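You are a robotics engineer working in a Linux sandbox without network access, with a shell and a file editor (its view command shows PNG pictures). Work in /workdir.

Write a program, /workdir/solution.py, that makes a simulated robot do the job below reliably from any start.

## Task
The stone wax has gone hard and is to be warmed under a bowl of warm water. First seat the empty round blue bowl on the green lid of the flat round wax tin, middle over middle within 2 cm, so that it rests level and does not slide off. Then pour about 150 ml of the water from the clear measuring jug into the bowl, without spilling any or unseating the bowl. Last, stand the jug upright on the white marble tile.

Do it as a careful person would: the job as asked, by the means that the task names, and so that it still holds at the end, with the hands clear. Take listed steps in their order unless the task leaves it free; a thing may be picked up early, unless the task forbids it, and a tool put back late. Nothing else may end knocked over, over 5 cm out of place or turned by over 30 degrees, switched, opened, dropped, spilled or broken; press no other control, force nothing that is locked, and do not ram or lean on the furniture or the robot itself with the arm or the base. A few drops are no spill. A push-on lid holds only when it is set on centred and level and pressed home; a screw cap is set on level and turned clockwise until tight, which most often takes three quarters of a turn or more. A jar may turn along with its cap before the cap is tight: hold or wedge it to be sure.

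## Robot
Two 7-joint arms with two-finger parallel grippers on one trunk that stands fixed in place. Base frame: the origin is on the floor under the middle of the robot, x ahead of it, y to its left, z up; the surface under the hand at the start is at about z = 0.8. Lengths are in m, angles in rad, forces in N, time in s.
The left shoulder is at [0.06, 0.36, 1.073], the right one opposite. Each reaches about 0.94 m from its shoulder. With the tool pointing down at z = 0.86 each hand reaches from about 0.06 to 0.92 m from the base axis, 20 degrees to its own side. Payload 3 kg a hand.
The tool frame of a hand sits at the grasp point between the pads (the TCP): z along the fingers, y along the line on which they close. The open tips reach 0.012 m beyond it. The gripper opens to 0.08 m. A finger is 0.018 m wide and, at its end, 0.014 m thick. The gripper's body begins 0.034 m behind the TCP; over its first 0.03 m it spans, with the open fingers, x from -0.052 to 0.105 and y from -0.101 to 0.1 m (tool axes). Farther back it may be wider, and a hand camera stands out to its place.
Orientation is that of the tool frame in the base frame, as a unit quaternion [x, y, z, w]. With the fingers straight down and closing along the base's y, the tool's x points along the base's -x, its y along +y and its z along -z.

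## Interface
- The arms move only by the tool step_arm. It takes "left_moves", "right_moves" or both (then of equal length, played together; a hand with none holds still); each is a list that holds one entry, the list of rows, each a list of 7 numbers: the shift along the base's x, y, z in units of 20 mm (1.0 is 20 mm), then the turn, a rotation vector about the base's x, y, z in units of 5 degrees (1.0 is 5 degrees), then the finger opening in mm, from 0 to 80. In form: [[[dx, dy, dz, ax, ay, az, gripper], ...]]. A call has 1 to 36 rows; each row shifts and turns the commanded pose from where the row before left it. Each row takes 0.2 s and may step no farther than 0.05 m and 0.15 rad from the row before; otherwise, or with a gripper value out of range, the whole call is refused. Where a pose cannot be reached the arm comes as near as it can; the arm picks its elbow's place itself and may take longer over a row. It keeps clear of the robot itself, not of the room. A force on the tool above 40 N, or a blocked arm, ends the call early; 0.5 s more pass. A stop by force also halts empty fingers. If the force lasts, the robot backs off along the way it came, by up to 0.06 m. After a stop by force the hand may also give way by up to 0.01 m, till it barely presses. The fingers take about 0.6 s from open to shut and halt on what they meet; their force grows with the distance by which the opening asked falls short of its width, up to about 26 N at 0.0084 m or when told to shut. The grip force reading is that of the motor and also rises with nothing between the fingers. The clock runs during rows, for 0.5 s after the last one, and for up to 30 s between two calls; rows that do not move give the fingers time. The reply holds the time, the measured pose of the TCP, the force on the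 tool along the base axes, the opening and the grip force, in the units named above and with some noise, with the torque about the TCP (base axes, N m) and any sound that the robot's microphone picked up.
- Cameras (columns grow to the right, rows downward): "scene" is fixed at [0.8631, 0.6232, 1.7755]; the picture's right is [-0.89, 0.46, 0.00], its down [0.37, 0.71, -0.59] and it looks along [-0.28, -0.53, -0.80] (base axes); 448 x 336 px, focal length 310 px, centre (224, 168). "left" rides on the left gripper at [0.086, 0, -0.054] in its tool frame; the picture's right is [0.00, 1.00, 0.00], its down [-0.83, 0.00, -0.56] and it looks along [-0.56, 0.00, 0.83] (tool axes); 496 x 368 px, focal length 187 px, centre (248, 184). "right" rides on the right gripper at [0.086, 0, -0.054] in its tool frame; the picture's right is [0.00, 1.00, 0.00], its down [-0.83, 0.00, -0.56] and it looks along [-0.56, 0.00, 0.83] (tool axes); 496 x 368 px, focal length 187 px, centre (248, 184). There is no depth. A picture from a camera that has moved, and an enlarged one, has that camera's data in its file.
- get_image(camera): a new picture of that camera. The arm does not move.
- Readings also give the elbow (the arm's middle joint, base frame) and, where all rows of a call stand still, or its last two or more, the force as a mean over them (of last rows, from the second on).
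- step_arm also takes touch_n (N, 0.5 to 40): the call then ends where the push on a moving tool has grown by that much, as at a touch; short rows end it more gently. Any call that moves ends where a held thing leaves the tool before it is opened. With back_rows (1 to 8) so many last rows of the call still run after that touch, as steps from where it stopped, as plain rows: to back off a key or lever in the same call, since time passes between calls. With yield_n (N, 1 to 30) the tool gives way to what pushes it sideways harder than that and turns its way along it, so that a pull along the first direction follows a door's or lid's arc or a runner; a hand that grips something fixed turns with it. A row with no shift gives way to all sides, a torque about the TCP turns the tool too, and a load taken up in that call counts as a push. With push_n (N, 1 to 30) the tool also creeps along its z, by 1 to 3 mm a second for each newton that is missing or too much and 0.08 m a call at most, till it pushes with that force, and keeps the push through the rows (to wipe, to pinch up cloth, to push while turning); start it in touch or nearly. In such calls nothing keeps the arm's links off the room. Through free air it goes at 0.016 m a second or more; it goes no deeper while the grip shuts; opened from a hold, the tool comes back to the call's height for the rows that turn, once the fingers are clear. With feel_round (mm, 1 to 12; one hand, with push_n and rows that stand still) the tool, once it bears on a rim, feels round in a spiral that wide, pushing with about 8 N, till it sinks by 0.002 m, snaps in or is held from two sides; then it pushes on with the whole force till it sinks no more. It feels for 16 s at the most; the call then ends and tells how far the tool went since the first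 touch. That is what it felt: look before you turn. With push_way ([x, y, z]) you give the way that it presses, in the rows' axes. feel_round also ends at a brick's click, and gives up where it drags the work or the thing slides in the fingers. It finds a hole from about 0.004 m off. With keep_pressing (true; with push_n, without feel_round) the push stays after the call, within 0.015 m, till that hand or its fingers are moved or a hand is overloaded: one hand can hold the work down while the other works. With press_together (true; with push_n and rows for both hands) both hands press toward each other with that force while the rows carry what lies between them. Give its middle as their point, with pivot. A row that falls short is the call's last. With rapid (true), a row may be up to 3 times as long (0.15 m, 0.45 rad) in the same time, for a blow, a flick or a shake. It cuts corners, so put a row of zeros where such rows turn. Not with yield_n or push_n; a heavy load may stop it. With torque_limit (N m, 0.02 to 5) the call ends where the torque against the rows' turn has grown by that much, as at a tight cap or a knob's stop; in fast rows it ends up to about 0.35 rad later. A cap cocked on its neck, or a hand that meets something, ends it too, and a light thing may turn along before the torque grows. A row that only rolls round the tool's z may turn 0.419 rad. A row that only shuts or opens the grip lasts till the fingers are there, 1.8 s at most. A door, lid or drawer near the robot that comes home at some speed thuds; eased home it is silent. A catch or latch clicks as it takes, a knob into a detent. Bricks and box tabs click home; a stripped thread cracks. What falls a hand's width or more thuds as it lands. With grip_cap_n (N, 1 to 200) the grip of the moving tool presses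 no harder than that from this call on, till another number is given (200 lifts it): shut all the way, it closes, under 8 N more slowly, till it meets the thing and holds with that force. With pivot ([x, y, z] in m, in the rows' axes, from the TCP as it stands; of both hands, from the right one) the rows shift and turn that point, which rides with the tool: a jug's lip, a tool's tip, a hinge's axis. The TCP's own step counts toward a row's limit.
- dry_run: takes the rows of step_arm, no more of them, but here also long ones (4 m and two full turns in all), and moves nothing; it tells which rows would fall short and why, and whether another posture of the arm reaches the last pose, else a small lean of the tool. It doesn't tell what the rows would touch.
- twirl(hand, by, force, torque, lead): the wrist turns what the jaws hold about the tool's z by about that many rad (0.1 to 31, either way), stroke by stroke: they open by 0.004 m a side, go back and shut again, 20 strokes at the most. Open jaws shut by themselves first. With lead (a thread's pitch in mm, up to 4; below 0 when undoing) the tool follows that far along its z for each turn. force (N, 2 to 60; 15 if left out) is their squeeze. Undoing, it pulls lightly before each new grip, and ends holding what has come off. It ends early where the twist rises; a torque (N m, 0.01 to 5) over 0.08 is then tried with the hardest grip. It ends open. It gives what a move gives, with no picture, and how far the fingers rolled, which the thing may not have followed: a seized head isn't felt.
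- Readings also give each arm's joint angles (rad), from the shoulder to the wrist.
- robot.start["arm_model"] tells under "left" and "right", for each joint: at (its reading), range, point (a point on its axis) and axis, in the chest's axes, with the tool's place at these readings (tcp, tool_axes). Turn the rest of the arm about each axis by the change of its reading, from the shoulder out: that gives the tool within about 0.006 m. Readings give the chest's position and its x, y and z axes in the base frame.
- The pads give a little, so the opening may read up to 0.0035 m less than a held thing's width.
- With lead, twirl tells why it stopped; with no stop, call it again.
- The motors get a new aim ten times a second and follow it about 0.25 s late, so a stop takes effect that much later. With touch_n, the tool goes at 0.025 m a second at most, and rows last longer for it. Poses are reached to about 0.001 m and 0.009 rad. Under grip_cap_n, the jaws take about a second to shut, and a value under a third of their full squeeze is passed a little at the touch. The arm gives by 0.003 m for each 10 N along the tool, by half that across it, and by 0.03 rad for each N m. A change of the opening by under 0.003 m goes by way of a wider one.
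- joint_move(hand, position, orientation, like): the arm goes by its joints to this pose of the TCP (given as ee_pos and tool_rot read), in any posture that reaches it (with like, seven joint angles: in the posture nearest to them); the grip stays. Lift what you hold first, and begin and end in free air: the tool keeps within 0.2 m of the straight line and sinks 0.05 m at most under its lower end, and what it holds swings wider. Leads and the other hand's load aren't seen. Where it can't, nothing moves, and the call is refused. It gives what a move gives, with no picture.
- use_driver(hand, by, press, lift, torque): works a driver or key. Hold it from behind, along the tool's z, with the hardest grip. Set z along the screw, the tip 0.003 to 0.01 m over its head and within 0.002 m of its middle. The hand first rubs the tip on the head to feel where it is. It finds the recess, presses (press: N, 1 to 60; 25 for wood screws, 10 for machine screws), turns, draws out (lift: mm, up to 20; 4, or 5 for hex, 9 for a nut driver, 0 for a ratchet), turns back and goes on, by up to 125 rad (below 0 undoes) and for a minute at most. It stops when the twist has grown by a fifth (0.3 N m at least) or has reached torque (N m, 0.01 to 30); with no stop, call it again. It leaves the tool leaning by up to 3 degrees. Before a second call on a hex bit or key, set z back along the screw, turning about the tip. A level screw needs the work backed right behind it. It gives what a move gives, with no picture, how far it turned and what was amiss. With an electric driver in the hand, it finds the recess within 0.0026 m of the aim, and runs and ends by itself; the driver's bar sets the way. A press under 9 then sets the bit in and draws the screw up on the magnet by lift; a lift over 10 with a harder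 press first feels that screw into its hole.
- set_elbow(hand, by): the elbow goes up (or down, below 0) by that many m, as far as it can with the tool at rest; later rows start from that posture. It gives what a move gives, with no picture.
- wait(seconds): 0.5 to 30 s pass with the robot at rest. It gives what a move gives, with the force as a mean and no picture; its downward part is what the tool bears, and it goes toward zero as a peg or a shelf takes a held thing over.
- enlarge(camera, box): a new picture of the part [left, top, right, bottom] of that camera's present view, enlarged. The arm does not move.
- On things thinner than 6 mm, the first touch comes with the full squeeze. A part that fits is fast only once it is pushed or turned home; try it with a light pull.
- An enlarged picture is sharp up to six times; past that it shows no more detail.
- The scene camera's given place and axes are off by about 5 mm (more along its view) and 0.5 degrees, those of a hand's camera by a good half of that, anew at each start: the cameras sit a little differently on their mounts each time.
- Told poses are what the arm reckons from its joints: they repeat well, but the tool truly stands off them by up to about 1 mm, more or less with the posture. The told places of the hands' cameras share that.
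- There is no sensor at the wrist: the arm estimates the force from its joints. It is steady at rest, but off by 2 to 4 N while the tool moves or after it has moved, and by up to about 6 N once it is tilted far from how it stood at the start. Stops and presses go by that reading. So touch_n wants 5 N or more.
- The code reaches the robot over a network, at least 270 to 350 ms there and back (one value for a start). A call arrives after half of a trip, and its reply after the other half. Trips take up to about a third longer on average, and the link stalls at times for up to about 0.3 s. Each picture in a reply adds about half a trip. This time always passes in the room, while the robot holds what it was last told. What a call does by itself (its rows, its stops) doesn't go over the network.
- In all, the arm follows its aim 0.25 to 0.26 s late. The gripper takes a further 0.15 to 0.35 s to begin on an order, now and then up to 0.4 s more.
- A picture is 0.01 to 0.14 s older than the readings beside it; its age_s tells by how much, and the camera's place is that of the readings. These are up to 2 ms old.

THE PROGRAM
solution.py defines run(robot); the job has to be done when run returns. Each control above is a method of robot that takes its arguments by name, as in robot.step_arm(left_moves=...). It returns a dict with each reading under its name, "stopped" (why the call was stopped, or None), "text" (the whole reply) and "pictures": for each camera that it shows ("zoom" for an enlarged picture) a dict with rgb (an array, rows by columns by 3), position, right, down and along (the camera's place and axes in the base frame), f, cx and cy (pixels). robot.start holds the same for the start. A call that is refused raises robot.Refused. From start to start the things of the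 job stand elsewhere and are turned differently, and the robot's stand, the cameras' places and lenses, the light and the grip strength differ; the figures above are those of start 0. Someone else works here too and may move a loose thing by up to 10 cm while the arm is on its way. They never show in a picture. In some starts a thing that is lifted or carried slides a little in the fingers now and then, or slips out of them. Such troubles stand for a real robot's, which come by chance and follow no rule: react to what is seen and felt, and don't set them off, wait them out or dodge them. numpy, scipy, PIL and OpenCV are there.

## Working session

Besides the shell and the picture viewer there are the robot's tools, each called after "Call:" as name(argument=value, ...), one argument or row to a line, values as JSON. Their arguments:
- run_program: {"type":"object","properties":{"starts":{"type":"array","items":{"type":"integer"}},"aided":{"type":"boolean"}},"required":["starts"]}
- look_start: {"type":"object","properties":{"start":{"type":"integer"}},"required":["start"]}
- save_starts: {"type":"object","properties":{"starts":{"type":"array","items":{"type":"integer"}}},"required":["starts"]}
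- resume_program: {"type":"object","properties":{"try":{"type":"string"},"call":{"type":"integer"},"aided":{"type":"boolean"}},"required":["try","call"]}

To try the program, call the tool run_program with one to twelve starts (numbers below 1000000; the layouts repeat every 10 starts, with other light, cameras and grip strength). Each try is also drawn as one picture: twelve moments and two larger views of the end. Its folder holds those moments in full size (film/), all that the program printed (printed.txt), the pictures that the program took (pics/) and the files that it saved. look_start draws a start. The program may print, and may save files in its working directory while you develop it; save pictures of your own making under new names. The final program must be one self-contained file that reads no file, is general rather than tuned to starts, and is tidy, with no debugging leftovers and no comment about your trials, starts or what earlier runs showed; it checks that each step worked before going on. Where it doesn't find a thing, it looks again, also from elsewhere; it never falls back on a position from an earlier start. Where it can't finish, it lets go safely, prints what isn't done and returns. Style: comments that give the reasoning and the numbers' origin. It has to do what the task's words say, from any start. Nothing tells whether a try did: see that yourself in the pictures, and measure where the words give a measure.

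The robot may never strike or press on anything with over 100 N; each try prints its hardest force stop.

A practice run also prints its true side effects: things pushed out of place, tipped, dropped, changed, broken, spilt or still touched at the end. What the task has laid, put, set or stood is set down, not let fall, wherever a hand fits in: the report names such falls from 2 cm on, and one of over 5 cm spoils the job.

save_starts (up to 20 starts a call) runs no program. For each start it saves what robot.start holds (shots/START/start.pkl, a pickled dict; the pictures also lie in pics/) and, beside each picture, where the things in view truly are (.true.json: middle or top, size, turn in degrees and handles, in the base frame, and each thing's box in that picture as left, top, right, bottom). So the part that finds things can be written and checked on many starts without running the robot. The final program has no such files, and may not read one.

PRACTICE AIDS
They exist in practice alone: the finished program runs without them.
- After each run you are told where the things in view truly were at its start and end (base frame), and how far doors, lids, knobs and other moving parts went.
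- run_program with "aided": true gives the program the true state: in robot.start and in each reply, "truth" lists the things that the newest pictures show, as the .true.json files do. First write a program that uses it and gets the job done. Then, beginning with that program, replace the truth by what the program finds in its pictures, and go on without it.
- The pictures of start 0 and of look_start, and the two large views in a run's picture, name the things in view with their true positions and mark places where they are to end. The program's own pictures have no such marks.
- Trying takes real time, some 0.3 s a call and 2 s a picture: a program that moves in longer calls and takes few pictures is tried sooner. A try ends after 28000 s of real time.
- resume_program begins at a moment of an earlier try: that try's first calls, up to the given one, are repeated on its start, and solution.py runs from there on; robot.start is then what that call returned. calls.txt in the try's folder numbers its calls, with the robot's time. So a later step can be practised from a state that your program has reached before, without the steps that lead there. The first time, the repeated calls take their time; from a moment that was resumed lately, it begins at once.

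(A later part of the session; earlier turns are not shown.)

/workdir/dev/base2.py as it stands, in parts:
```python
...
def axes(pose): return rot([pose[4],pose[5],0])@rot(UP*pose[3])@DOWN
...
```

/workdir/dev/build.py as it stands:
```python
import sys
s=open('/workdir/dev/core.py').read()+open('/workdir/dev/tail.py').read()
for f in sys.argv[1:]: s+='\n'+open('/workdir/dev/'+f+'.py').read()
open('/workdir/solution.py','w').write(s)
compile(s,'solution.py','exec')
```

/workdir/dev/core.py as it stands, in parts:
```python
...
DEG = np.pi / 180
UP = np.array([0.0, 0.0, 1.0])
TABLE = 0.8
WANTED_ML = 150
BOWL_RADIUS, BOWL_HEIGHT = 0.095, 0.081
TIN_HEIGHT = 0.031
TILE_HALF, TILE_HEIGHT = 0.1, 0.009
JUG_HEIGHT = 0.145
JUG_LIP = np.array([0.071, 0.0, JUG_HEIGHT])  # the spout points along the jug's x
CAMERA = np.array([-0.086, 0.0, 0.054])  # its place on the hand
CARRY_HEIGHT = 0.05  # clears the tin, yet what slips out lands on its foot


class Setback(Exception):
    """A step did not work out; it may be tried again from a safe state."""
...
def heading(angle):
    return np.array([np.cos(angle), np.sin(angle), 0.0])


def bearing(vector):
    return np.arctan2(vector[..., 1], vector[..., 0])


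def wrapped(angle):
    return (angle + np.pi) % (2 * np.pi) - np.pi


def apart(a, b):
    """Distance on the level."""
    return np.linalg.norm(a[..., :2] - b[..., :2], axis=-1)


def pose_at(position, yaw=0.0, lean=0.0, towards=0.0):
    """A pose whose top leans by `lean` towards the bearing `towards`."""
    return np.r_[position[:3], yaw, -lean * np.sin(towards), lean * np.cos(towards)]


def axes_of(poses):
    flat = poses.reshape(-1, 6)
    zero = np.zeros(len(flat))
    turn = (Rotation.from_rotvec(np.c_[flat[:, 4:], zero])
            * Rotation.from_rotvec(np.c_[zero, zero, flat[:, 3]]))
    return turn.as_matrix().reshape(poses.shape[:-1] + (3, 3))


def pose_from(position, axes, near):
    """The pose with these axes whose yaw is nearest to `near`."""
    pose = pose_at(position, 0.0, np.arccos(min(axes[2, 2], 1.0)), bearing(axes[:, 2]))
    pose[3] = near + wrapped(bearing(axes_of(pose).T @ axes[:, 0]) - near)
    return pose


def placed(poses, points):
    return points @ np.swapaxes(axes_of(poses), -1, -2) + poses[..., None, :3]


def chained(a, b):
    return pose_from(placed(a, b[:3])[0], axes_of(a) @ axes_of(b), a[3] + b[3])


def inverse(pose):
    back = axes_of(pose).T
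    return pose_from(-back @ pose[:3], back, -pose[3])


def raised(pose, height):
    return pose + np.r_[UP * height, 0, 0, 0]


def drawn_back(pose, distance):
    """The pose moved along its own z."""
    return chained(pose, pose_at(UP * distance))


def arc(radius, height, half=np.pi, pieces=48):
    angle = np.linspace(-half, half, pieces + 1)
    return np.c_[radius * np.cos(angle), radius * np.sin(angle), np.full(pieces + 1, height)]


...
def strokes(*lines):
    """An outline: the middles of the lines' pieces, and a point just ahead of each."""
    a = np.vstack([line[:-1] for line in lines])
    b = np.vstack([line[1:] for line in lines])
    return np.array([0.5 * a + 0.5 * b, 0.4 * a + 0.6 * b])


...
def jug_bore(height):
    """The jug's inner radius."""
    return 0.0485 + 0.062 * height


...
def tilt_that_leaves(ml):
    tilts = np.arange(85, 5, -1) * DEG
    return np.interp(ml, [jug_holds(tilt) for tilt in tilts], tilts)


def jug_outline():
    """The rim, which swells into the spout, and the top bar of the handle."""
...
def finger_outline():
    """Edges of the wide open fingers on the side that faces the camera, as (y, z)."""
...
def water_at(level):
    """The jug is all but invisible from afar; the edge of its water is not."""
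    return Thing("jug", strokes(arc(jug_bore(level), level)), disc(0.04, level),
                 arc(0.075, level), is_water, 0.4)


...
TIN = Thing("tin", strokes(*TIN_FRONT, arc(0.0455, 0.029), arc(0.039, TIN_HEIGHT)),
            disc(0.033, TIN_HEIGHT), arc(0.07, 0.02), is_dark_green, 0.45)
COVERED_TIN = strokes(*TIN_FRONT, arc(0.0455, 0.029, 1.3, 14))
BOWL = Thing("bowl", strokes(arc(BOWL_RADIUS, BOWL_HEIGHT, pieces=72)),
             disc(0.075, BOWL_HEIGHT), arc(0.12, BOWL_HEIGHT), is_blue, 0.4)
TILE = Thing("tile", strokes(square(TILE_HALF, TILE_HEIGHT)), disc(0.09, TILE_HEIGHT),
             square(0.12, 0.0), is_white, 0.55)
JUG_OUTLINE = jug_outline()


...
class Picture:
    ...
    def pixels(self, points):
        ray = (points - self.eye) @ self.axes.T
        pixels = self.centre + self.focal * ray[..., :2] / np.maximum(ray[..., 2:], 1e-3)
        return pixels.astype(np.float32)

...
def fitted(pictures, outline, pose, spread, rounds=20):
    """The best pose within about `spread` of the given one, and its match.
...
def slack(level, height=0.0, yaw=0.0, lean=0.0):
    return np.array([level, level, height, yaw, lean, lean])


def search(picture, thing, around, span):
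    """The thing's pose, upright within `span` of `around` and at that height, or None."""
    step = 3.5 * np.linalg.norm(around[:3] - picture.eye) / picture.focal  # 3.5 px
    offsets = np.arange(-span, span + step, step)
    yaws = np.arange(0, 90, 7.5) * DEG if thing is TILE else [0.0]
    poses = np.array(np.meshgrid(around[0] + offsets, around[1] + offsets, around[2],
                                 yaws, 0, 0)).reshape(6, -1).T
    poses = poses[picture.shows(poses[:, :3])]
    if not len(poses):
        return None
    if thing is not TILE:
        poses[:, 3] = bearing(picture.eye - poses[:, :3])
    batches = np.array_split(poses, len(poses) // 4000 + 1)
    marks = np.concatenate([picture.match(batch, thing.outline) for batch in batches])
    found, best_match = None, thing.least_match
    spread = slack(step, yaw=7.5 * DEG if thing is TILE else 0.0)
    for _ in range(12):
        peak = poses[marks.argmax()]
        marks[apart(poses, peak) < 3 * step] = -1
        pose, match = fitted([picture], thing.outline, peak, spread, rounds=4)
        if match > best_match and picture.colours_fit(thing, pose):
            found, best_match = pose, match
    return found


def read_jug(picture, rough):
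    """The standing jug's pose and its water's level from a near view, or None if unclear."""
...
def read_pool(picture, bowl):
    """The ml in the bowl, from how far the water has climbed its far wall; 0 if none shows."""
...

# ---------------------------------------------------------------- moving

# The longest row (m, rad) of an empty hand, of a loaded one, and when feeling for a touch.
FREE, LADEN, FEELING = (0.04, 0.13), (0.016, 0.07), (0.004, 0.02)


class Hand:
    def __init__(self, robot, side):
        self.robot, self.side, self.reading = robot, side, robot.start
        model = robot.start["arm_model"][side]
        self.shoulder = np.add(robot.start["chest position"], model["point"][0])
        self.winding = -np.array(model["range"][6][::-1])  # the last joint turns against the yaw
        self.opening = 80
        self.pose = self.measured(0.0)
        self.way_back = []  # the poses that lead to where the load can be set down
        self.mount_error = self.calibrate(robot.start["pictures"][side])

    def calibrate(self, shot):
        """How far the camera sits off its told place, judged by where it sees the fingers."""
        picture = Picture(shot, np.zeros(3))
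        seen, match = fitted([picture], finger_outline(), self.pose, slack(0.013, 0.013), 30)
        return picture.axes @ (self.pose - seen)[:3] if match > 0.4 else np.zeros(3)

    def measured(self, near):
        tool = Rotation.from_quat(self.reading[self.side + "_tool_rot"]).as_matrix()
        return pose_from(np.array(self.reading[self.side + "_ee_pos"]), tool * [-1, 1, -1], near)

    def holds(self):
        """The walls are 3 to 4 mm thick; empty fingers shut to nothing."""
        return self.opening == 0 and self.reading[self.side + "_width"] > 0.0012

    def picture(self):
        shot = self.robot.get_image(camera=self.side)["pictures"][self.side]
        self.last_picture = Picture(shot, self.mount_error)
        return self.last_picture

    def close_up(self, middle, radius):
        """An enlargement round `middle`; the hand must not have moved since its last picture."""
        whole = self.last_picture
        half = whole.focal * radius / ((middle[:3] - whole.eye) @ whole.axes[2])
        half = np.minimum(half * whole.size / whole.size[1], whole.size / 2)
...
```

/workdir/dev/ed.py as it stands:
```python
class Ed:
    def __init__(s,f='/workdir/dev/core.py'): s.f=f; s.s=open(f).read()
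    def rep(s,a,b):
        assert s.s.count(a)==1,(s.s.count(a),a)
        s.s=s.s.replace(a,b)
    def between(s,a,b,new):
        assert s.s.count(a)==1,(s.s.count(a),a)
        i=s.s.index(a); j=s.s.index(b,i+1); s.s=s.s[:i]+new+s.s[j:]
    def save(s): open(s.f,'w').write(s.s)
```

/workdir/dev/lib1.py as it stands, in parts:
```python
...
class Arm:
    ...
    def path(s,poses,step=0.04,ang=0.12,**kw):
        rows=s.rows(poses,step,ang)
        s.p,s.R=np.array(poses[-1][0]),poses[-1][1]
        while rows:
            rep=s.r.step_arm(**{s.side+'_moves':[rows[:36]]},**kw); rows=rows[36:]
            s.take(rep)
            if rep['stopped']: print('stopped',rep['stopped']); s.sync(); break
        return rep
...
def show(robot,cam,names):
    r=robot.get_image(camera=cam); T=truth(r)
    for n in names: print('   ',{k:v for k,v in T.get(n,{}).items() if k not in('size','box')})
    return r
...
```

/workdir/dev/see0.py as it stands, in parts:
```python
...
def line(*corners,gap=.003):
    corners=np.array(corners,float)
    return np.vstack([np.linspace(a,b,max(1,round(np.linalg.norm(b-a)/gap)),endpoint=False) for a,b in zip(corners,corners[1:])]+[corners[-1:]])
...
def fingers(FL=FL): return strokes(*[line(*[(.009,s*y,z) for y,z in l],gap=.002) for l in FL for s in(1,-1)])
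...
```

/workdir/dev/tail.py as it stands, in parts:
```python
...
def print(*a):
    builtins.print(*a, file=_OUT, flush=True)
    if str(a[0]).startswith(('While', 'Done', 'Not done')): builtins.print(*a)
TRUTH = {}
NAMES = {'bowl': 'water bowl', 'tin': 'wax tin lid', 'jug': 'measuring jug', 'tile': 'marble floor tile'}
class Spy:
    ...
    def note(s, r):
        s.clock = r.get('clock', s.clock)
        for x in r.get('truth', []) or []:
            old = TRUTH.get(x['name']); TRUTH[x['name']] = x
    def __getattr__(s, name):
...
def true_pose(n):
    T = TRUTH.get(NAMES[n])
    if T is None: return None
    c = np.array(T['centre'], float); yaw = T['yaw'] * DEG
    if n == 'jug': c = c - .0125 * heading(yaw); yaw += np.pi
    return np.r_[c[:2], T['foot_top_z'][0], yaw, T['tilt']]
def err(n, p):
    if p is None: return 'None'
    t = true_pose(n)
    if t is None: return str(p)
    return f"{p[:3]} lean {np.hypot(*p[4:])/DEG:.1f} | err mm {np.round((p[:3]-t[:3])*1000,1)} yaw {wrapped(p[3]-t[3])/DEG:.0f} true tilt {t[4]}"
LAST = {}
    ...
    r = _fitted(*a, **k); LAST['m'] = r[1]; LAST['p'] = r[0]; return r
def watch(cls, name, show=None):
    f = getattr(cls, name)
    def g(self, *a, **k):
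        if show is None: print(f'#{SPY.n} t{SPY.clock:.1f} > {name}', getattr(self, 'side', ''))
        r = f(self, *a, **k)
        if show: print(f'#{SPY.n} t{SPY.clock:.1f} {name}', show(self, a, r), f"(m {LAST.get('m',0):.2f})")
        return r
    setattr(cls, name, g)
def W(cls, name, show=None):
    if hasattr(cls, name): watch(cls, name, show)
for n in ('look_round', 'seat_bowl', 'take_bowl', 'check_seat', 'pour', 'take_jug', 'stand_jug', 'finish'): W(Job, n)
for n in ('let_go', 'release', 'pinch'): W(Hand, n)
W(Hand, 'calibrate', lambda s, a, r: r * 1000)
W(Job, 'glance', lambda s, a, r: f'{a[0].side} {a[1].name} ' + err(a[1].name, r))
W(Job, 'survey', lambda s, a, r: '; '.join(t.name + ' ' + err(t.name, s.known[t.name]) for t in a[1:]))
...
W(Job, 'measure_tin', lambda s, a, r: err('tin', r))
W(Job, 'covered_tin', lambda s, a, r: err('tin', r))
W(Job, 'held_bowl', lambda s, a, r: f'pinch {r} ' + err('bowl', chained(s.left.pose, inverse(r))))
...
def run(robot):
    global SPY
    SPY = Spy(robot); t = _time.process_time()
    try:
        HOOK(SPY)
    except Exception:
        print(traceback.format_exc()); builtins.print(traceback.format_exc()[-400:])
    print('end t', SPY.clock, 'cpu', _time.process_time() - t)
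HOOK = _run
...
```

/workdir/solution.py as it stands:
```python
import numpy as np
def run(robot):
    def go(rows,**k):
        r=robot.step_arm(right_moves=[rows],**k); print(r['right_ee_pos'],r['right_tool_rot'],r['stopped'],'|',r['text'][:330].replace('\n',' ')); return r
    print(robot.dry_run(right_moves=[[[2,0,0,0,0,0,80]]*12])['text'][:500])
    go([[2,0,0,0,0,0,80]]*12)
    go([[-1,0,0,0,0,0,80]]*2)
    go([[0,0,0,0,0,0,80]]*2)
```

```bash
cd /workdir
python - <<'E'
s=open('dev/core.py').read()
i=s.index('# ---------------------------------------------------------------- moving')
head=s[:i]
head=head.replace('''CARRY_HEIGHT = 0.05  # clears the tin, yet what slips out lands on its foot
''','')
head=head.replace('''def search(picture, thing, around, span):''','''def search(picture, thing, around, span):''')
head+='''class Camera:
    def __init__(self, robot, name):
        self.robot, self.name = robot, name
        self.mount_error = np.zeros(3)
        self.whole = None  # its last picture, for as long as it has not moved

    def picture(self):
        shot = self.robot.get_image(camera=self.name)["pictures"][self.name]
        self.whole = Picture(shot, self.mount_error)
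        return self.whole

    def close_up(self, middle, radius):
        """An enlargement that shows this much round `middle`."""
        whole = self.whole or self.picture()
        half = whole.focal * radius / max((middle[:3] - whole.eye) @ whole.axes[2], radius)
        half = np.minimum(half * whole.size / whole.size[1], whole.size / 2)
        centre = np.clip(whole.pixels(middle[:3]), half, whole.size - half)
        box = [int(value) for value in np.r_[centre - half, centre + half]]
        shot = self.robot.enlarge(camera=self.name, box=box)["pictures"]["zoom"]
        return Picture(shot, self.mount_error)


'''
open('dev/core.py','w').write(head+'''# ---------------------------------------------------------------- moving

# The longest row (m, rad) of an empty hand, of a loaded one, and when feeling for a touch.
FREE, LADEN, FEELING = (0.04, 0.13), (0.016, 0.07), (0.004, 0.02)
PINCH_OPENING = 30  # mm: 13 mm of play on each side of a wall
HOVER = 0.07  # from a pinch back to where the finger tips are 3 cm clear of the rim
FREE_AIR = TABLE + JUG_HEIGHT + 0.07  # the jug is the tallest thing where the hands go


class Hand(Camera):
    def __init__(self, robot, side):
        super().__init__(robot, side)
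        self.reading = robot.start
        model = robot.start["arm_model"][side]
        self.shoulder = np.add(robot.start["chest position"], model["point"][0])
        self.easy_yaw = -np.mean(model["range"][6])  # the last joint turns against the yaw
        self.opening = 80
        self.pose = self.measured(0.0)
        self.way_back = []  # the poses that lead to where the load can be set down
        self.mount_error = self.calibrate(robot.start["pictures"][side])

    def calibrate(self, shot):
        """How far the camera sits off its told place, judged by where it sees the fingers."""
        picture = Picture(shot, np.zeros(3))
        seen, match = fitted([picture], finger_outline(), self.pose, slack(0.013, 0.013), 30)
        return picture.axes @ (self.pose - seen)[:3] if match > 0.4 else np.zeros(3)

    def measured(self, near):
        tool = Rotation.from_quat(self.reading[self.name + "_tool_rot"]).as_matrix()
        return pose_from(np.array(self.reading[self.name + "_ee_pos"]), tool * [-1, 1, -1], near)

    def holds(self):
        """The walls are 3 to 4 mm thick; empty fingers shut to nothing."""
        return self.opening == 0 and self.reading[self.name + "_width"] > 0.0012

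    def wound(self, pose):
        """The same pose, with the yaw that is nearest to the middle of the wrist's range."""
        middle = bearing(pose[:3] - self.shoulder) + self.easy_yaw
        return np.r_[pose[:3], middle + wrapped(pose[3] - middle), pose[4:]]

    def rows(self, poses):
        rows = []
        for a, b in zip([self.pose, *poses], poses):
            turn = Rotation.from_matrix(axes_of(b) @ axes_of(a).T).as_rotvec()
            rows.append(np.r_[(b - a)[:3] / 0.02, turn / (5 * DEG), self.opening].tolist())
        return {self.name + "_moves": [rows]}

    def paced(self, way, pace, ramp):
        """For each call its poses along the way, which gather and lose speed over `ramp` rows."""
        way = np.array([self.pose, *way])
        legs = np.diff(way, axis=0)
        effort = np.maximum(np.linalg.norm(legs[:, :3], axis=1) / pace[0],
                            (abs(legs[:, 3]) + np.linalg.norm(legs[:, 4:], axis=1)) / pace[1])
        marks = np.r_[0, np.cumsum(effort + 1e-9)]
        calls = int(marks[-1] // (36 - ramp)) + 1  # a call takes 36 rows
        count = np.arange(1, int(marks[-1] / calls) + ramp + 1)
        speed = np.minimum(np.minimum(count, count[::-1]), ramp)
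        stops = (np.arange(calls)[:, None] + np.cumsum(speed) / speed.sum()) * marks[-1] / calls
        return np.stack([np.interp(stops, marks, column) for column in way.T], axis=-1)

    def reaches(self, *way):
        """Ask the robot; the way is cut into long rows that pass through each of its poses."""
        poses = [pose for a, b in zip([self.pose, *way], way)
                 for pose in np.linspace(a, b, int(abs(b[3] - a[3])) + 2)[1:]]
        return "every row is in reach" in self.robot.dry_run(**self.rows(poses))["text"]

    def go(self, way, pace, **options):
        """Follow the way; False if the robot stopped or fell short of its end."""
        self.whole = None
        for poses in self.paced(way, pace, 1 if pace is FEELING else 3):
            self.reading = self.robot.step_arm(**self.rows(poses), **options)
            self.pose = poses[-1]
            measured = self.measured(self.pose[3])
            miss = measured - self.pose
            if self.reading["stopped"] or np.linalg.norm(miss[:3]) > 0.006 or abs(miss[3]) > 0.06:
                self.pose = self.wound(measured)  # the next rows count from here
                return False
        return True

    def move(self, *way, pace=None):
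        laden = self.holds()
        arrived = self.go(way, pace or (LADEN if laden else FREE))
        if laden and not self.holds():
            raise Setback(f"the {self.name} hand lost its load")
        if not arrived:
            raise Setback(f"the {self.name} hand did not arrive: "
                          + (self.reading["stopped"] or "out of reach"))

    def feel(self, goal, force):
        """Creep to the goal or up to something firm; returns how far short of it the hand is.

        The force reading wanders while the arm moves, so a stop counts only if the hand
        gets no farther at the next push.
        """
        for _ in range(5):
            before = self.pose
            self.go([goal], FEELING, touch_n=force)
            short = np.linalg.norm((goal - self.pose)[:3])
            if min(short, np.linalg.norm((before - self.pose)[:3])) < 0.003:
                break
        return short

    def travel(self, goal):
        """Take the empty hand there by way of free air."""
        goal = self.wound(goal)
        self.move(*[raised(pose, max(FREE_AIR - pose[2], 0)) for pose in (self.pose, goal)], goal)

    def view(self, target, azimuth, elevation, distance, lean=0.0):
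        """Bring the camera to look along `azimuth` and down on the target, as near as it gets."""
        pose = pose_at(np.zeros(3), azimuth, -lean, azimuth)
        away = UP * np.sin(elevation) - heading(azimuth) * np.cos(elevation)
        pose[:3] = target[:3] + distance * away - axes_of(pose) @ CAMERA
        easy = np.r_[self.shoulder[0] + 0.5, self.shoulder[1], pose[2:]]
        for pose in np.linspace(pose, easy, 12):
            if self.reaches(self.wound(pose)):
                break
        self.travel(pose)

    def jaws(self, opening):
        self.opening = opening
        self.reading = self.robot.step_arm(**self.rows([self.pose] * 2))

    def pinch(self, grip, lift):
        """From above the rim, go down astride the wall, shut on it and note the way back."""
        self.way_back = []
        self.move(drawn_back(grip, HOVER - 0.015))
        if self.feel(grip, 8) > 0.003:
            raise Setback(f"the {self.name} fingers met something on the way down")
        self.jaws(0)
        if not self.holds() or self.reading[self.name + "_width"] > 0.008:
            self.release()
            raise Setback(f"the {self.name} fingers did not close on the wall")
        self.way_back = [raised(self.pose, lift)]

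    def release(self):
        self.jaws(PINCH_OPENING)
        self.go([drawn_back(self.pose, HOVER)], LADEN)

    def let_go(self):
        """From any state: set down what is held, open and draw back."""
        if self.holds() and self.way_back:
            self.go(self.way_back, LADEN)
        if self.holds():
            self.feel(raised(self.pose, -0.1), 5)
        if self.opening == 0:
            self.release()
        self.go([raised(self.pose, max(FREE_AIR - self.pose[2], 0))], LADEN)


# ---------------------------------------------------------------- the job

# Loads are carried just over the tin and the tile, so that what slips out lands on its foot.
BOWL_LIFT, JUG_LIFT = 0.05, 0.03


def pinch_on(azimuth, radius, height, flare, quarter):
    """A hand's pose on a thing: astride its wall and in line with the wall's flare."""
    return pose_at(radius * heading(azimuth) + height * UP, azimuth + quarter * np.pi / 2,
                   flare, azimuth)


def bowl_pinch(azimuth):
    # 27 mm deep, so that the palm, 34 mm behind the TCP, just clears the rim.
    return pinch_on(azimuth, 0.0865, BOWL_HEIGHT - 0.027, 14 * DEG, 1)


def jug_pinches(*from_handle):
    # As deep as the palm allows, with the hand turned either way.
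    return [pinch_on(np.pi + angle * DEG, 0.0565, JUG_HEIGHT - 0.03, 3.3 * DEG, quarter)
            for angle in from_handle for quarter in (1, -1)]


# A finger fits 29 deg from the handle. There the tipped jug twists the pads least.
POURING_PINCHES = jug_pinches(-29, 29)
CARRYING_PINCHES = jug_pinches(-29, 29, -80, 80, -130, 130)


def pouring(bowl, tilt):
    """The jug's pose at this tilt, on the way from upright beside the bowl to pouring.

    The lip comes in from outside the rim to 35 mm short of the middle, and sinks so that
    the jug's wall stays 2 cm off the rim. Meanwhile the spout swings from the left
    towards the robot, which keeps the wrist within the arm's reach.
    """
    tilts = np.array([0, 45, 70]) * DEG
    azimuth = np.interp(tilt, tilts, [105, 140, 140]) * DEG
    short = np.interp(tilt, tilts, [0.108, 0.038, 0.032])
    height = BOWL_HEIGHT + np.interp(tilt, tilts, [0.083, 0.062, 0.036])
    lip = pose_at(bowl[:3] - short * heading(azimuth) + height * UP, azimuth, tilt, azimuth)
    return chained(lip, pose_at(-JUG_LIP))


def beside(bowl):
    """Where the carried jug makes ready to pour: far enough for its handle to swing round."""
    jug = chained(pouring(bowl, 0.0), pose_at([-0.06, 0.0, 0.0]))
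    return raised(jug, TABLE + JUG_LIFT - jug[2])


class Job:
    def __init__(self, robot):
        self.robot = robot
        self.left, self.right = Hand(robot, "left"), Hand(robot, "right")
        self.scene = Camera(robot, "scene")
        self.known = {}  # where each thing was last seen, by name
        self.level = 0.04  # of the water in the jug; a guess that is near enough to find it
        self.poured = 0.0
        self.jug_grip = None  # the right hand's pose on the jug
        self.to_do = [self.find_the_things, self.seat_the_bowl, self.pour_the_water,
                      self.stand_the_jug]

    # ---- finding

    def glance(self, camera, thing):
        """Look for the thing without moving, as far round as it may have been pushed."""
        pose = search(camera.picture(), thing, self.known[thing.name], 0.14)
        if pose is not None:
            self.known[thing.name] = pose
        return pose

    def survey(self, hand, *things):
        """Look over the table from one place after another until all these things are seen."""
        missing = list(things)
        side = np.sign(hand.shoulder[1])
        for x, y, z in ((0.56, 0.28, 1.22), (0.48, 0.4, 1.15), (0.66, 0.2, 1.15), (0.5, 0.15, 1.3)):
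            hand.travel(pose_at([x, side * y, z]))
            picture = hand.picture()
            for thing in list(missing):
                pose = search(picture, thing, np.array([x + 0.15, side * y, TABLE]), 0.5)
                if pose is not None:
                    self.known[thing.name] = pose
                    missing.remove(thing)
            if not missing:
                return
        raise Setback("cannot find the " + " and the ".join(thing.name for thing in missing))

    def look_down(self, hand, name, turn=0, distance=0.27):
        """View a thing from above, along the arm or turned from that by some degrees."""
        pose = self.known[name]
        hand.view(raised(pose, 0.1), bearing(pose[:3] - hand.shoulder) + turn * DEG,
                  72 * DEG, distance, -5 * DEG)

    def find(self, hand, thing):
        """Look from where the empty hand is, then from three sides, then over the table."""
        for turn in (None, 0, 60, -60):
            if turn is not None:
                self.look_down(hand, thing.name, turn)
            if self.glance(hand, thing) is not None:
                break
        else:
            self.survey(hand, thing)
        return self.known[thing.name]

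    def find_the_things(self):
        self.survey(self.right, TIN, TILE, water_at(self.level))
        self.survey(self.left, BOWL)

    # ---- the bowl

    def measure_bowl(self):
        """The free bowl's whole pose: it may stand on the table, on the tin or half on it."""
        hand = self.left
        for turn in (0, 60, -60):
            rough = raised(self.find(hand, BOWL), BOWL_HEIGHT)
            rim, match = fitted([hand.close_up(rough, 0.125)], BOWL_RIM, pose_at(rough),
                                slack(0.035, 0.04, lean=0.3), 30)
            if match > 0.45:
                self.known["bowl"] = drawn_back(rim, -BOWL_HEIGHT)
                return self.known["bowl"]
            self.look_down(hand, "bowl", turn)
        raise Setback("the bowl's rim cannot be made out")

    def watch_tin(self):
        """From low down, the right hand still sees the tin's front when the bowl is on it."""
        self.right.view(raised(self.known["tin"], 0.02), 20 * DEG, 29 * DEG, 0.38, 30 * DEG)

    def measure_tin(self):
        rough = self.glance(self.right, TIN)
        if rough is not None:
            close_up = self.right.close_up(raised(rough, 0.015), 0.06)
            self.known["tin"], match = fitted([close_up], TIN.outline, rough, slack(0.012))
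            if match > TIN.least_match:
                return self.known["tin"]
        raise Setback("the tin cannot be seen")

    def tin_stays(self):
        """Whether the tin is still where it was measured, now that the bowl hides its lid."""
        tin = self.known["tin"]
        close_up = self.right.close_up(raised(tin, 0.015), 0.07)
        pose, match = fitted([close_up], COVERED_TIN, tin, slack(0.008))
        return match > 0.33 and apart(pose, tin) < 0.006

    def take_bowl(self):
        """Pinch the bowl on the side nearest the shoulder, and lift it."""
        hand = self.left
        hand.opening = PINCH_OPENING
        bowl = self.known["bowl"]
        for _ in range(4):
            pinch = bowl_pinch(bearing(hand.shoulder - bowl[:3]) - bowl[3])
            hand.travel(drawn_back(chained(bowl, pinch), HOVER + 0.015))
            bowl = self.measure_bowl()
            pinch = bowl_pinch(bearing(hand.shoulder - bowl[:3]) - bowl[3])
            grip = hand.wound(chained(bowl, pinch))
            if np.linalg.norm((drawn_back(grip, HOVER + 0.015) - hand.pose)[:3]) < 0.015:
                hand.pinch(grip, BOWL_LIFT)
                hand.move(*hand.way_back)
                return pinch
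        raise Setback("the bowl is not under the hand")

    def held_bowl(self, pinch):
        """The hand's true pose on the bowl, which sags, twists and may have slid.

        The holding hand sees its rim from near, the watching hand sees it whole.
        """
        hand = self.left
        expected = drawn_back(chained(hand.pose, inverse(pinch)), BOWL_HEIGHT)
        pictures = [hand.picture(), self.right.close_up(expected, 0.12)]
        rim, match = fitted(pictures, BOWL_RIM, raised(expected, -0.012),
                            slack(0.025, 0.03, lean=0.15), 30)
        if match < 0.35:
            raise Setback("the bowl does not hang as it was taken")
        pinch = chained(inverse(drawn_back(rim, -BOWL_HEIGHT)), hand.pose)
        if pinch[2] > BOWL_HEIGHT - 0.008:
            raise Setback("the bowl has slid to the finger tips")
        return pinch

    def seat_the_bowl(self):
        hand = self.left
        self.find(self.right, TIN)
        self.watch_tin()
        pinch = self.take_bowl()

        def over_tin(aside, height):
            # The hand comes from the left and ends there, out of the other one's sight line.
            side = 110 * DEG
            foot = self.known["tin"][:3] + aside * heading(side) + height * UP
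            return hand.wound(chained(pose_at(foot, side - bearing(pinch)), pinch))

        for _ in range(3):
            hand.move(over_tin(0.15, BOWL_LIFT))
            self.measure_tin()
            pinch = self.held_bowl(pinch)
            hand.move(over_tin(0.13, BOWL_LIFT), over_tin(0.0, BOWL_LIFT))
            pinch = self.held_bowl(pinch)
            hand.move(over_tin(0.0, TIN_HEIGHT + 0.012))
            # 3 mm past the lid cover the error of the fit; the pinch gives that much.
            landed = hand.feel(over_tin(0.0, TIN_HEIGHT - 0.003), 5) < 0.008
            if landed and self.tin_stays():
                break
            hand.way_back.insert(0, over_tin(0.0, BOWL_LIFT))
            hand.move(hand.way_back[0])
            del hand.way_back[0]
        else:
            raise Setback("the tin is not under the bowl")
        self.known["bowl"] = raised(pose_at(self.known["tin"]), TIN_HEIGHT)
        hand.release()
        if not (self.tin_stays() and self.bowl_sits()):
            raise Setback("the bowl does not sit level on the middle of the lid")

    def bowl_sits(self):
        """Whether it is level, at the lid's height and centred. The limits allow for the error
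        of the look itself: 12 mm leave 8 of the 2 cm, and slid off it would lean by 15 deg."""
        bowl = self.measure_bowl()
        if (apart(bowl, self.known["tin"]) > 0.012 or abs(bowl[2] - TABLE - TIN_HEIGHT) > 0.01
                or np.hypot(*bowl[4:]) > 5 * DEG):
            return False
        self.known["bowl"] = pose_at([*bowl[:2], TABLE + TIN_HEIGHT])
        return True

    # ---- the jug

    def off_tile_middle(self, pose):
        """How far from the tile's middle, measured square to its nearer edge."""
        return abs(placed(inverse(self.known["tile"]), pose[:3])[0, :2]).max()

    def measure_jug(self):
        """Look into the jug from above, from other sides if its handle does not show."""
        hand = self.right
        for turn, distance in ((0, 0.27), (50, 0.24), (-50, 0.24), (0, 0.21), (100, 0.24)):
            jug = self.known["jug"]
            self.look_down(hand, "jug", turn, distance)
            rough = self.glance(hand, water_at(self.level))
            if rough is None:
                self.survey(hand, water_at(self.level))
            elif apart(rough, jug) < 0.05:
                rough[2] = TABLE + TILE_HEIGHT * (self.off_tile_middle(rough) < TILE_HALF)
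                seen = read_jug(hand.close_up(raised(rough, 0.1), 0.115), rough)
                if seen is not None:
                    self.known["jug"], self.level = seen
                    return seen[0]
        raise Setback("the jug cannot be seen standing upright")

    def holding(self, jugs, pinch):
        """The hand's poses for these poses of the jug."""
        return [self.right.wound(chained(jug, pinch)) for jug in jugs]

    def take_jug(self, pinches, route):
        """Shut on the jug in the first of these ways with which it can follow the route.

        Returns False if there is none.
        """
        hand = self.right
        hand.opening = PINCH_OPENING
        for _ in range(3):
            jug = self.measure_jug()
            for pinch in pinches:
                # The outer finger stands 0.031 beyond the wall; 15 mm more keep it off the bowl.
                finger = placed(jug, 0.0875 * heading(bearing(pinch)))[0]
                way = self.holding([raised(jug, HOVER), jug, *route], pinch)
                if apart(finger, self.known["bowl"]) > BOWL_RADIUS + 0.015 and hand.reaches(*way):
                    break
            else:
                return False
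            hand.travel(drawn_back(way[1], HOVER))
            still = self.glance(hand, water_at(self.level))
            if still is not None and apart(still, jug) < 0.012:
                self.known["jug"], self.jug_grip = jug, pinch
                hand.pinch(way[1], JUG_LIFT)
                return True
        raise Setback("the jug is not under the hand")

    def water_in_hand(self, expected, spread):
        """The middle of the water's edge, in the right hand's axes."""
        hand = self.right
        middle = pose_at(placed(hand.pose, expected)[0])
        ring = strokes(arc(jug_bore(self.level), 0.0, pieces=72))
        pose, match = fitted([hand.close_up(middle, 0.075)], ring, middle, spread, 30)
        if match < 0.4:
            raise Setback("the jug is not in the hand as it should be")
        return placed(inverse(hand.pose), pose[:3])[0]

    def carry_jug(self, goal):
        """Lift the jug and take it there, first away from the bowl if the handle might hit it."""
        hand, bowl = self.right, self.known["bowl"]
        jug = chained(hand.pose, inverse(self.jug_grip))
        hand.move(raised(hand.pose, max(TABLE + JUG_LIFT - jug[2], 0)))
        outwards = max(0.23 - apart(jug, bowl), 0) * heading(bearing(jug - bowl))
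        clear = hand.pose + np.r_[outwards, 0, 0, 0]
        hand.way_back = [clear, hand.pose, *hand.way_back]
        hand.move(clear, *self.holding([goal], self.jug_grip))

    def set_jug_down(self, floor):
        """Lower the jug until it is borne. It may have slid by 0.03, and then lands that early."""
        hand = self.right
        jug = chained(hand.pose, inverse(self.jug_grip))
        if hand.feel(raised(hand.pose, floor - jug[2] - 0.015), 5) < 0.003:
            raise Setback("nothing bears the jug")
        self.known["jug"] = pose_at([*jug[:2], floor], jug[3])
        hand.release()

    def make_room(self):
        """Move the jug to a free place, turned so that it can be taken for pouring."""
        bowl = self.known["bowl"]
        places = [beside(bowl) + np.r_[x, y, 0, 0, 0, 0]
                  for y in (-0.04, -0.12, -0.2) for x in (-0.06, -0.12, -0.18)]
        # The jug's foot (radius 0.051) must miss the tile.
        place = next(place for place in places if self.off_tile_middle(place) > TILE_HALF + 0.065)
        if not self.take_jug(CARRYING_PINCHES, [place]):
            raise Setback("no grip on the jug is within reach")
        self.carry_jug(place)
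        self.set_jug_down(TABLE)

    def tipping(self, start, end):
        """The hand's way from one tilt of the jug to another."""
        tilts = np.linspace(start, end, int(abs(end - start) / (5 * DEG)) + 2)
        return self.holding([pouring(self.known["bowl"], tilt) for tilt in tilts], self.jug_grip)

    def pool(self):
        bowl = self.known["bowl"]
        self.poured = read_pool(self.left.close_up(raised(bowl, 0.055), 0.1), bowl)
        return self.poured

    def pour_the_water(self):
        hand, bowl = self.right, self.known["bowl"]
        self.left.opening = 80
        self.left.view(raised(bowl, 0.02), -70 * DEG, 46 * DEG, 0.48, 10 * DEG)
        route = [beside(bowl), *[pouring(bowl, tilt * DEG) for tilt in (0, 15, 30, 45, 60, 72)]]
        while not self.take_jug(POURING_PINCHES, route):
            self.make_room()
        # Its water shows how far the jug slides down in the fingers on the way.
        water = self.water_in_hand(placed(inverse(self.jug_grip), self.level * UP)[0],
                                   slack(0.012, 0.01))
        self.carry_jug(beside(bowl))
        slide = water[2] - self.water_in_hand(water - 0.015 * UP, slack(0.01, 0.025))[2]
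        if slide > 0.012:
            raise Setback("the jug has slid too far to pour safely")
        self.jug_grip = drawn_back(self.jug_grip, slide)
        if not self.bowl_sits():
            self.to_do.insert(0, self.seat_the_bowl)
            raise Setback("the bowl no longer sits on the tin")

        way_back = [*self.holding([beside(bowl)], self.jug_grip), *hand.way_back]
        in_jug = 1e6 * np.pi * jug_bore(self.level / 2)**2 * (self.level - 0.003)
        before = self.pool()
        last = tilt_that_leaves(in_jug - (WANTED_ML - before)) + 5 * DEG
        tilt, step = 0.0, tilt_that_leaves(in_jug)
        while step > 0:
            hand.way_back = self.tipping(tilt, 0.0) + way_back
            hand.move(*self.tipping(tilt, tilt + step), pace=LADEN if tilt == 0 else FEELING)
            tilt += step
            self.robot.wait(seconds=1.5)
            missing = WANTED_ML - self.pool()
            step = min(missing / 22 * DEG, 3 * DEG, last - tilt) if missing > 10 else 0
        hand.move(*self.tipping(tilt, 40 * DEG))
        self.robot.wait(seconds=0.5)
        hand.move(*self.tipping(40 * DEG, 0.0), way_back[0])
        hand.way_back = way_back
        self.level -= (self.pool() - before) * 1e-6 / (np.pi * jug_bore(self.level)**2)

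    def place_on_tile(self):
        """The jug's pose, as near the tile's middle as the arm reaches and the bowl allows."""
        hand, tile = self.right, self.known["tile"]
        home = bearing(hand.shoulder - tile[:3])
        # The jug's foot stays wholly on the tile up to 0.049 off the middle, and stands firm
        # up to 0.075. With the pinch on its near side, the arm reaches farthest.
        grid = np.arange(-0.075, 0.076, 0.0125)
        for offset in sorted(((x, y, TILE_HEIGHT) for x in grid for y in grid), key=np.linalg.norm):
            jug = pose_at(placed(tile, np.array(offset))[0], home - bearing(self.jug_grip))
            way = self.holding([raised(jug, HOVER), jug], self.jug_grip)
            if (apart(jug, self.known["bowl"]) > 0.19 and apart(way[0], hand.shoulder) < 0.82
                    and hand.reaches(*way)):
                return jug
        raise Setback("the tile is out of reach")

    def jug_is_on_tile(self):
        """Seen with an empty hand. The water's edge is a level ring only in an upright jug."""
        jug = self.find(self.right, water_at(self.level))
        self.find(self.right, TILE)
        return self.off_tile_middle(jug) < 0.085

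    def stand_the_jug(self):
        hand = self.right
        if not hand.holds():
            if self.jug_is_on_tile():
                return
            if not self.take_jug(CARRYING_PINCHES, []):
                raise Setback("no grip on the jug is within reach")
        for _ in range(3):
            tile = self.known["tile"]
            self.carry_jug(raised(self.place_on_tile(), JUG_LIFT - TILE_HEIGHT))
            if self.glance(hand, TILE) is None and self.glance(self.scene, TILE) is None:
                raise Setback("the tile cannot be seen under the jug")
            if apart(self.known["tile"], tile) < 0.02:
                break
        else:
            raise Setback("the tile is not under the jug")
        self.set_jug_down(TABLE + TILE_HEIGHT)
        if not self.jug_is_on_tile():
            raise Setback("the jug does not stand on the tile")


def run(robot):
    job = Job(robot)
    setbacks = 0
    while job.to_do and setbacks < 8:
        step = job.to_do[0]
        try:
            step()
            job.to_do.remove(step)
        except (Setback, robot.Refused) as trouble:
            setbacks += 1
            print(f"Could not {step.__name__.replace('_', ' ')}: {trouble}.")
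            job.left.let_go()
            job.right.let_go()
    job.right.let_go()
    if job.to_do:
        print("Not done: " + ", ".join(step.__name__.replace("_", " ") for step in job.to_do) + ".")
    else:
        print(f"Done: the bowl sits on the tin with about {job.poured:.0f} ml, the jug on the tile.")
''')
import sys; sys.path.insert(0,'dev')
from ed import Ed
e=Ed()
e.rep('''JUG_OUTLINE = jug_outline()
''','''BOWL_RIM = strokes(arc(BOWL_RADIUS, 0.0, pieces=72))  # about its own middle
JUG_OUTLINE = jug_outline()
''')
e.rep("is_white, 0.55)","is_white, 0.45)")
e.save()
e=Ed('dev/tail.py')
e.rep("('While', 'Done', 'Not done')","('Could', 'Done', 'Not done')")
e.rep("for n in ('look_round', 'seat_bowl', 'take_bowl', 'check_seat', 'pour', 'take_jug', 'stand_jug', 'finish')","for n in ('find_the_things', 'seat_the_bowl', 'take_bowl', 'pour_the_water', 'take_jug', 'stand_the_jug', 'make_room','set_jug_down')")
e.rep("    setattr(cls, name, g)","    g.__name__ = name; setattr(cls, name, g)")
e.rep("getattr(self, 'side', '')","getattr(self, 'name', '')")
e.rep("{a[0].side}","{a[0].name}")
e.rep("W(Job, 'covered_tin', lambda s, a, r: err('tin', r))","W(Job, 'tin_stays', lambda s, a, r: f'{r} ' + err('tin', LAST['p']))\nW(Job, 'place_on_tile', lambda s, a, r: f'{r[:2]} off {s.off_tile_middle(r):.3f}')")
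e.rep("    return np.r_[c[:2], T['foot_top_z'][0], yaw","    return np.r_[c[:2], .8 if n == 'tin' else T['foot_top_z'][0], yaw")
e.rep('''def watch(cls''','''_search = search
def search(picture, thing, *a):
    r = _search(picture, thing, *a)
    LAST['m'] = -1 if r is None else picture.match(r[None], thing.outline)[0]
    return r
def watch(cls''')
e.rep("        s.clock = r.get('clock', s.clock)\n","        s.clock = r.get('clock', s.clock)\n        for k, c in (r.get('pictures') or {}).items(): PICS.append((s.n, k, c['position'], {x['name']: x for x in r.get('truth', []) or []}))\n")
e.rep("TRUTH = {}","TRUTH = {}; PICS = []")
e.rep("    print('end t'","    pickle.dump(PICS, open('pics.pkl', 'wb'))\n    print('end t'")
e.save()
E
python dev/build.py nopour
```

```text
(no output)
```

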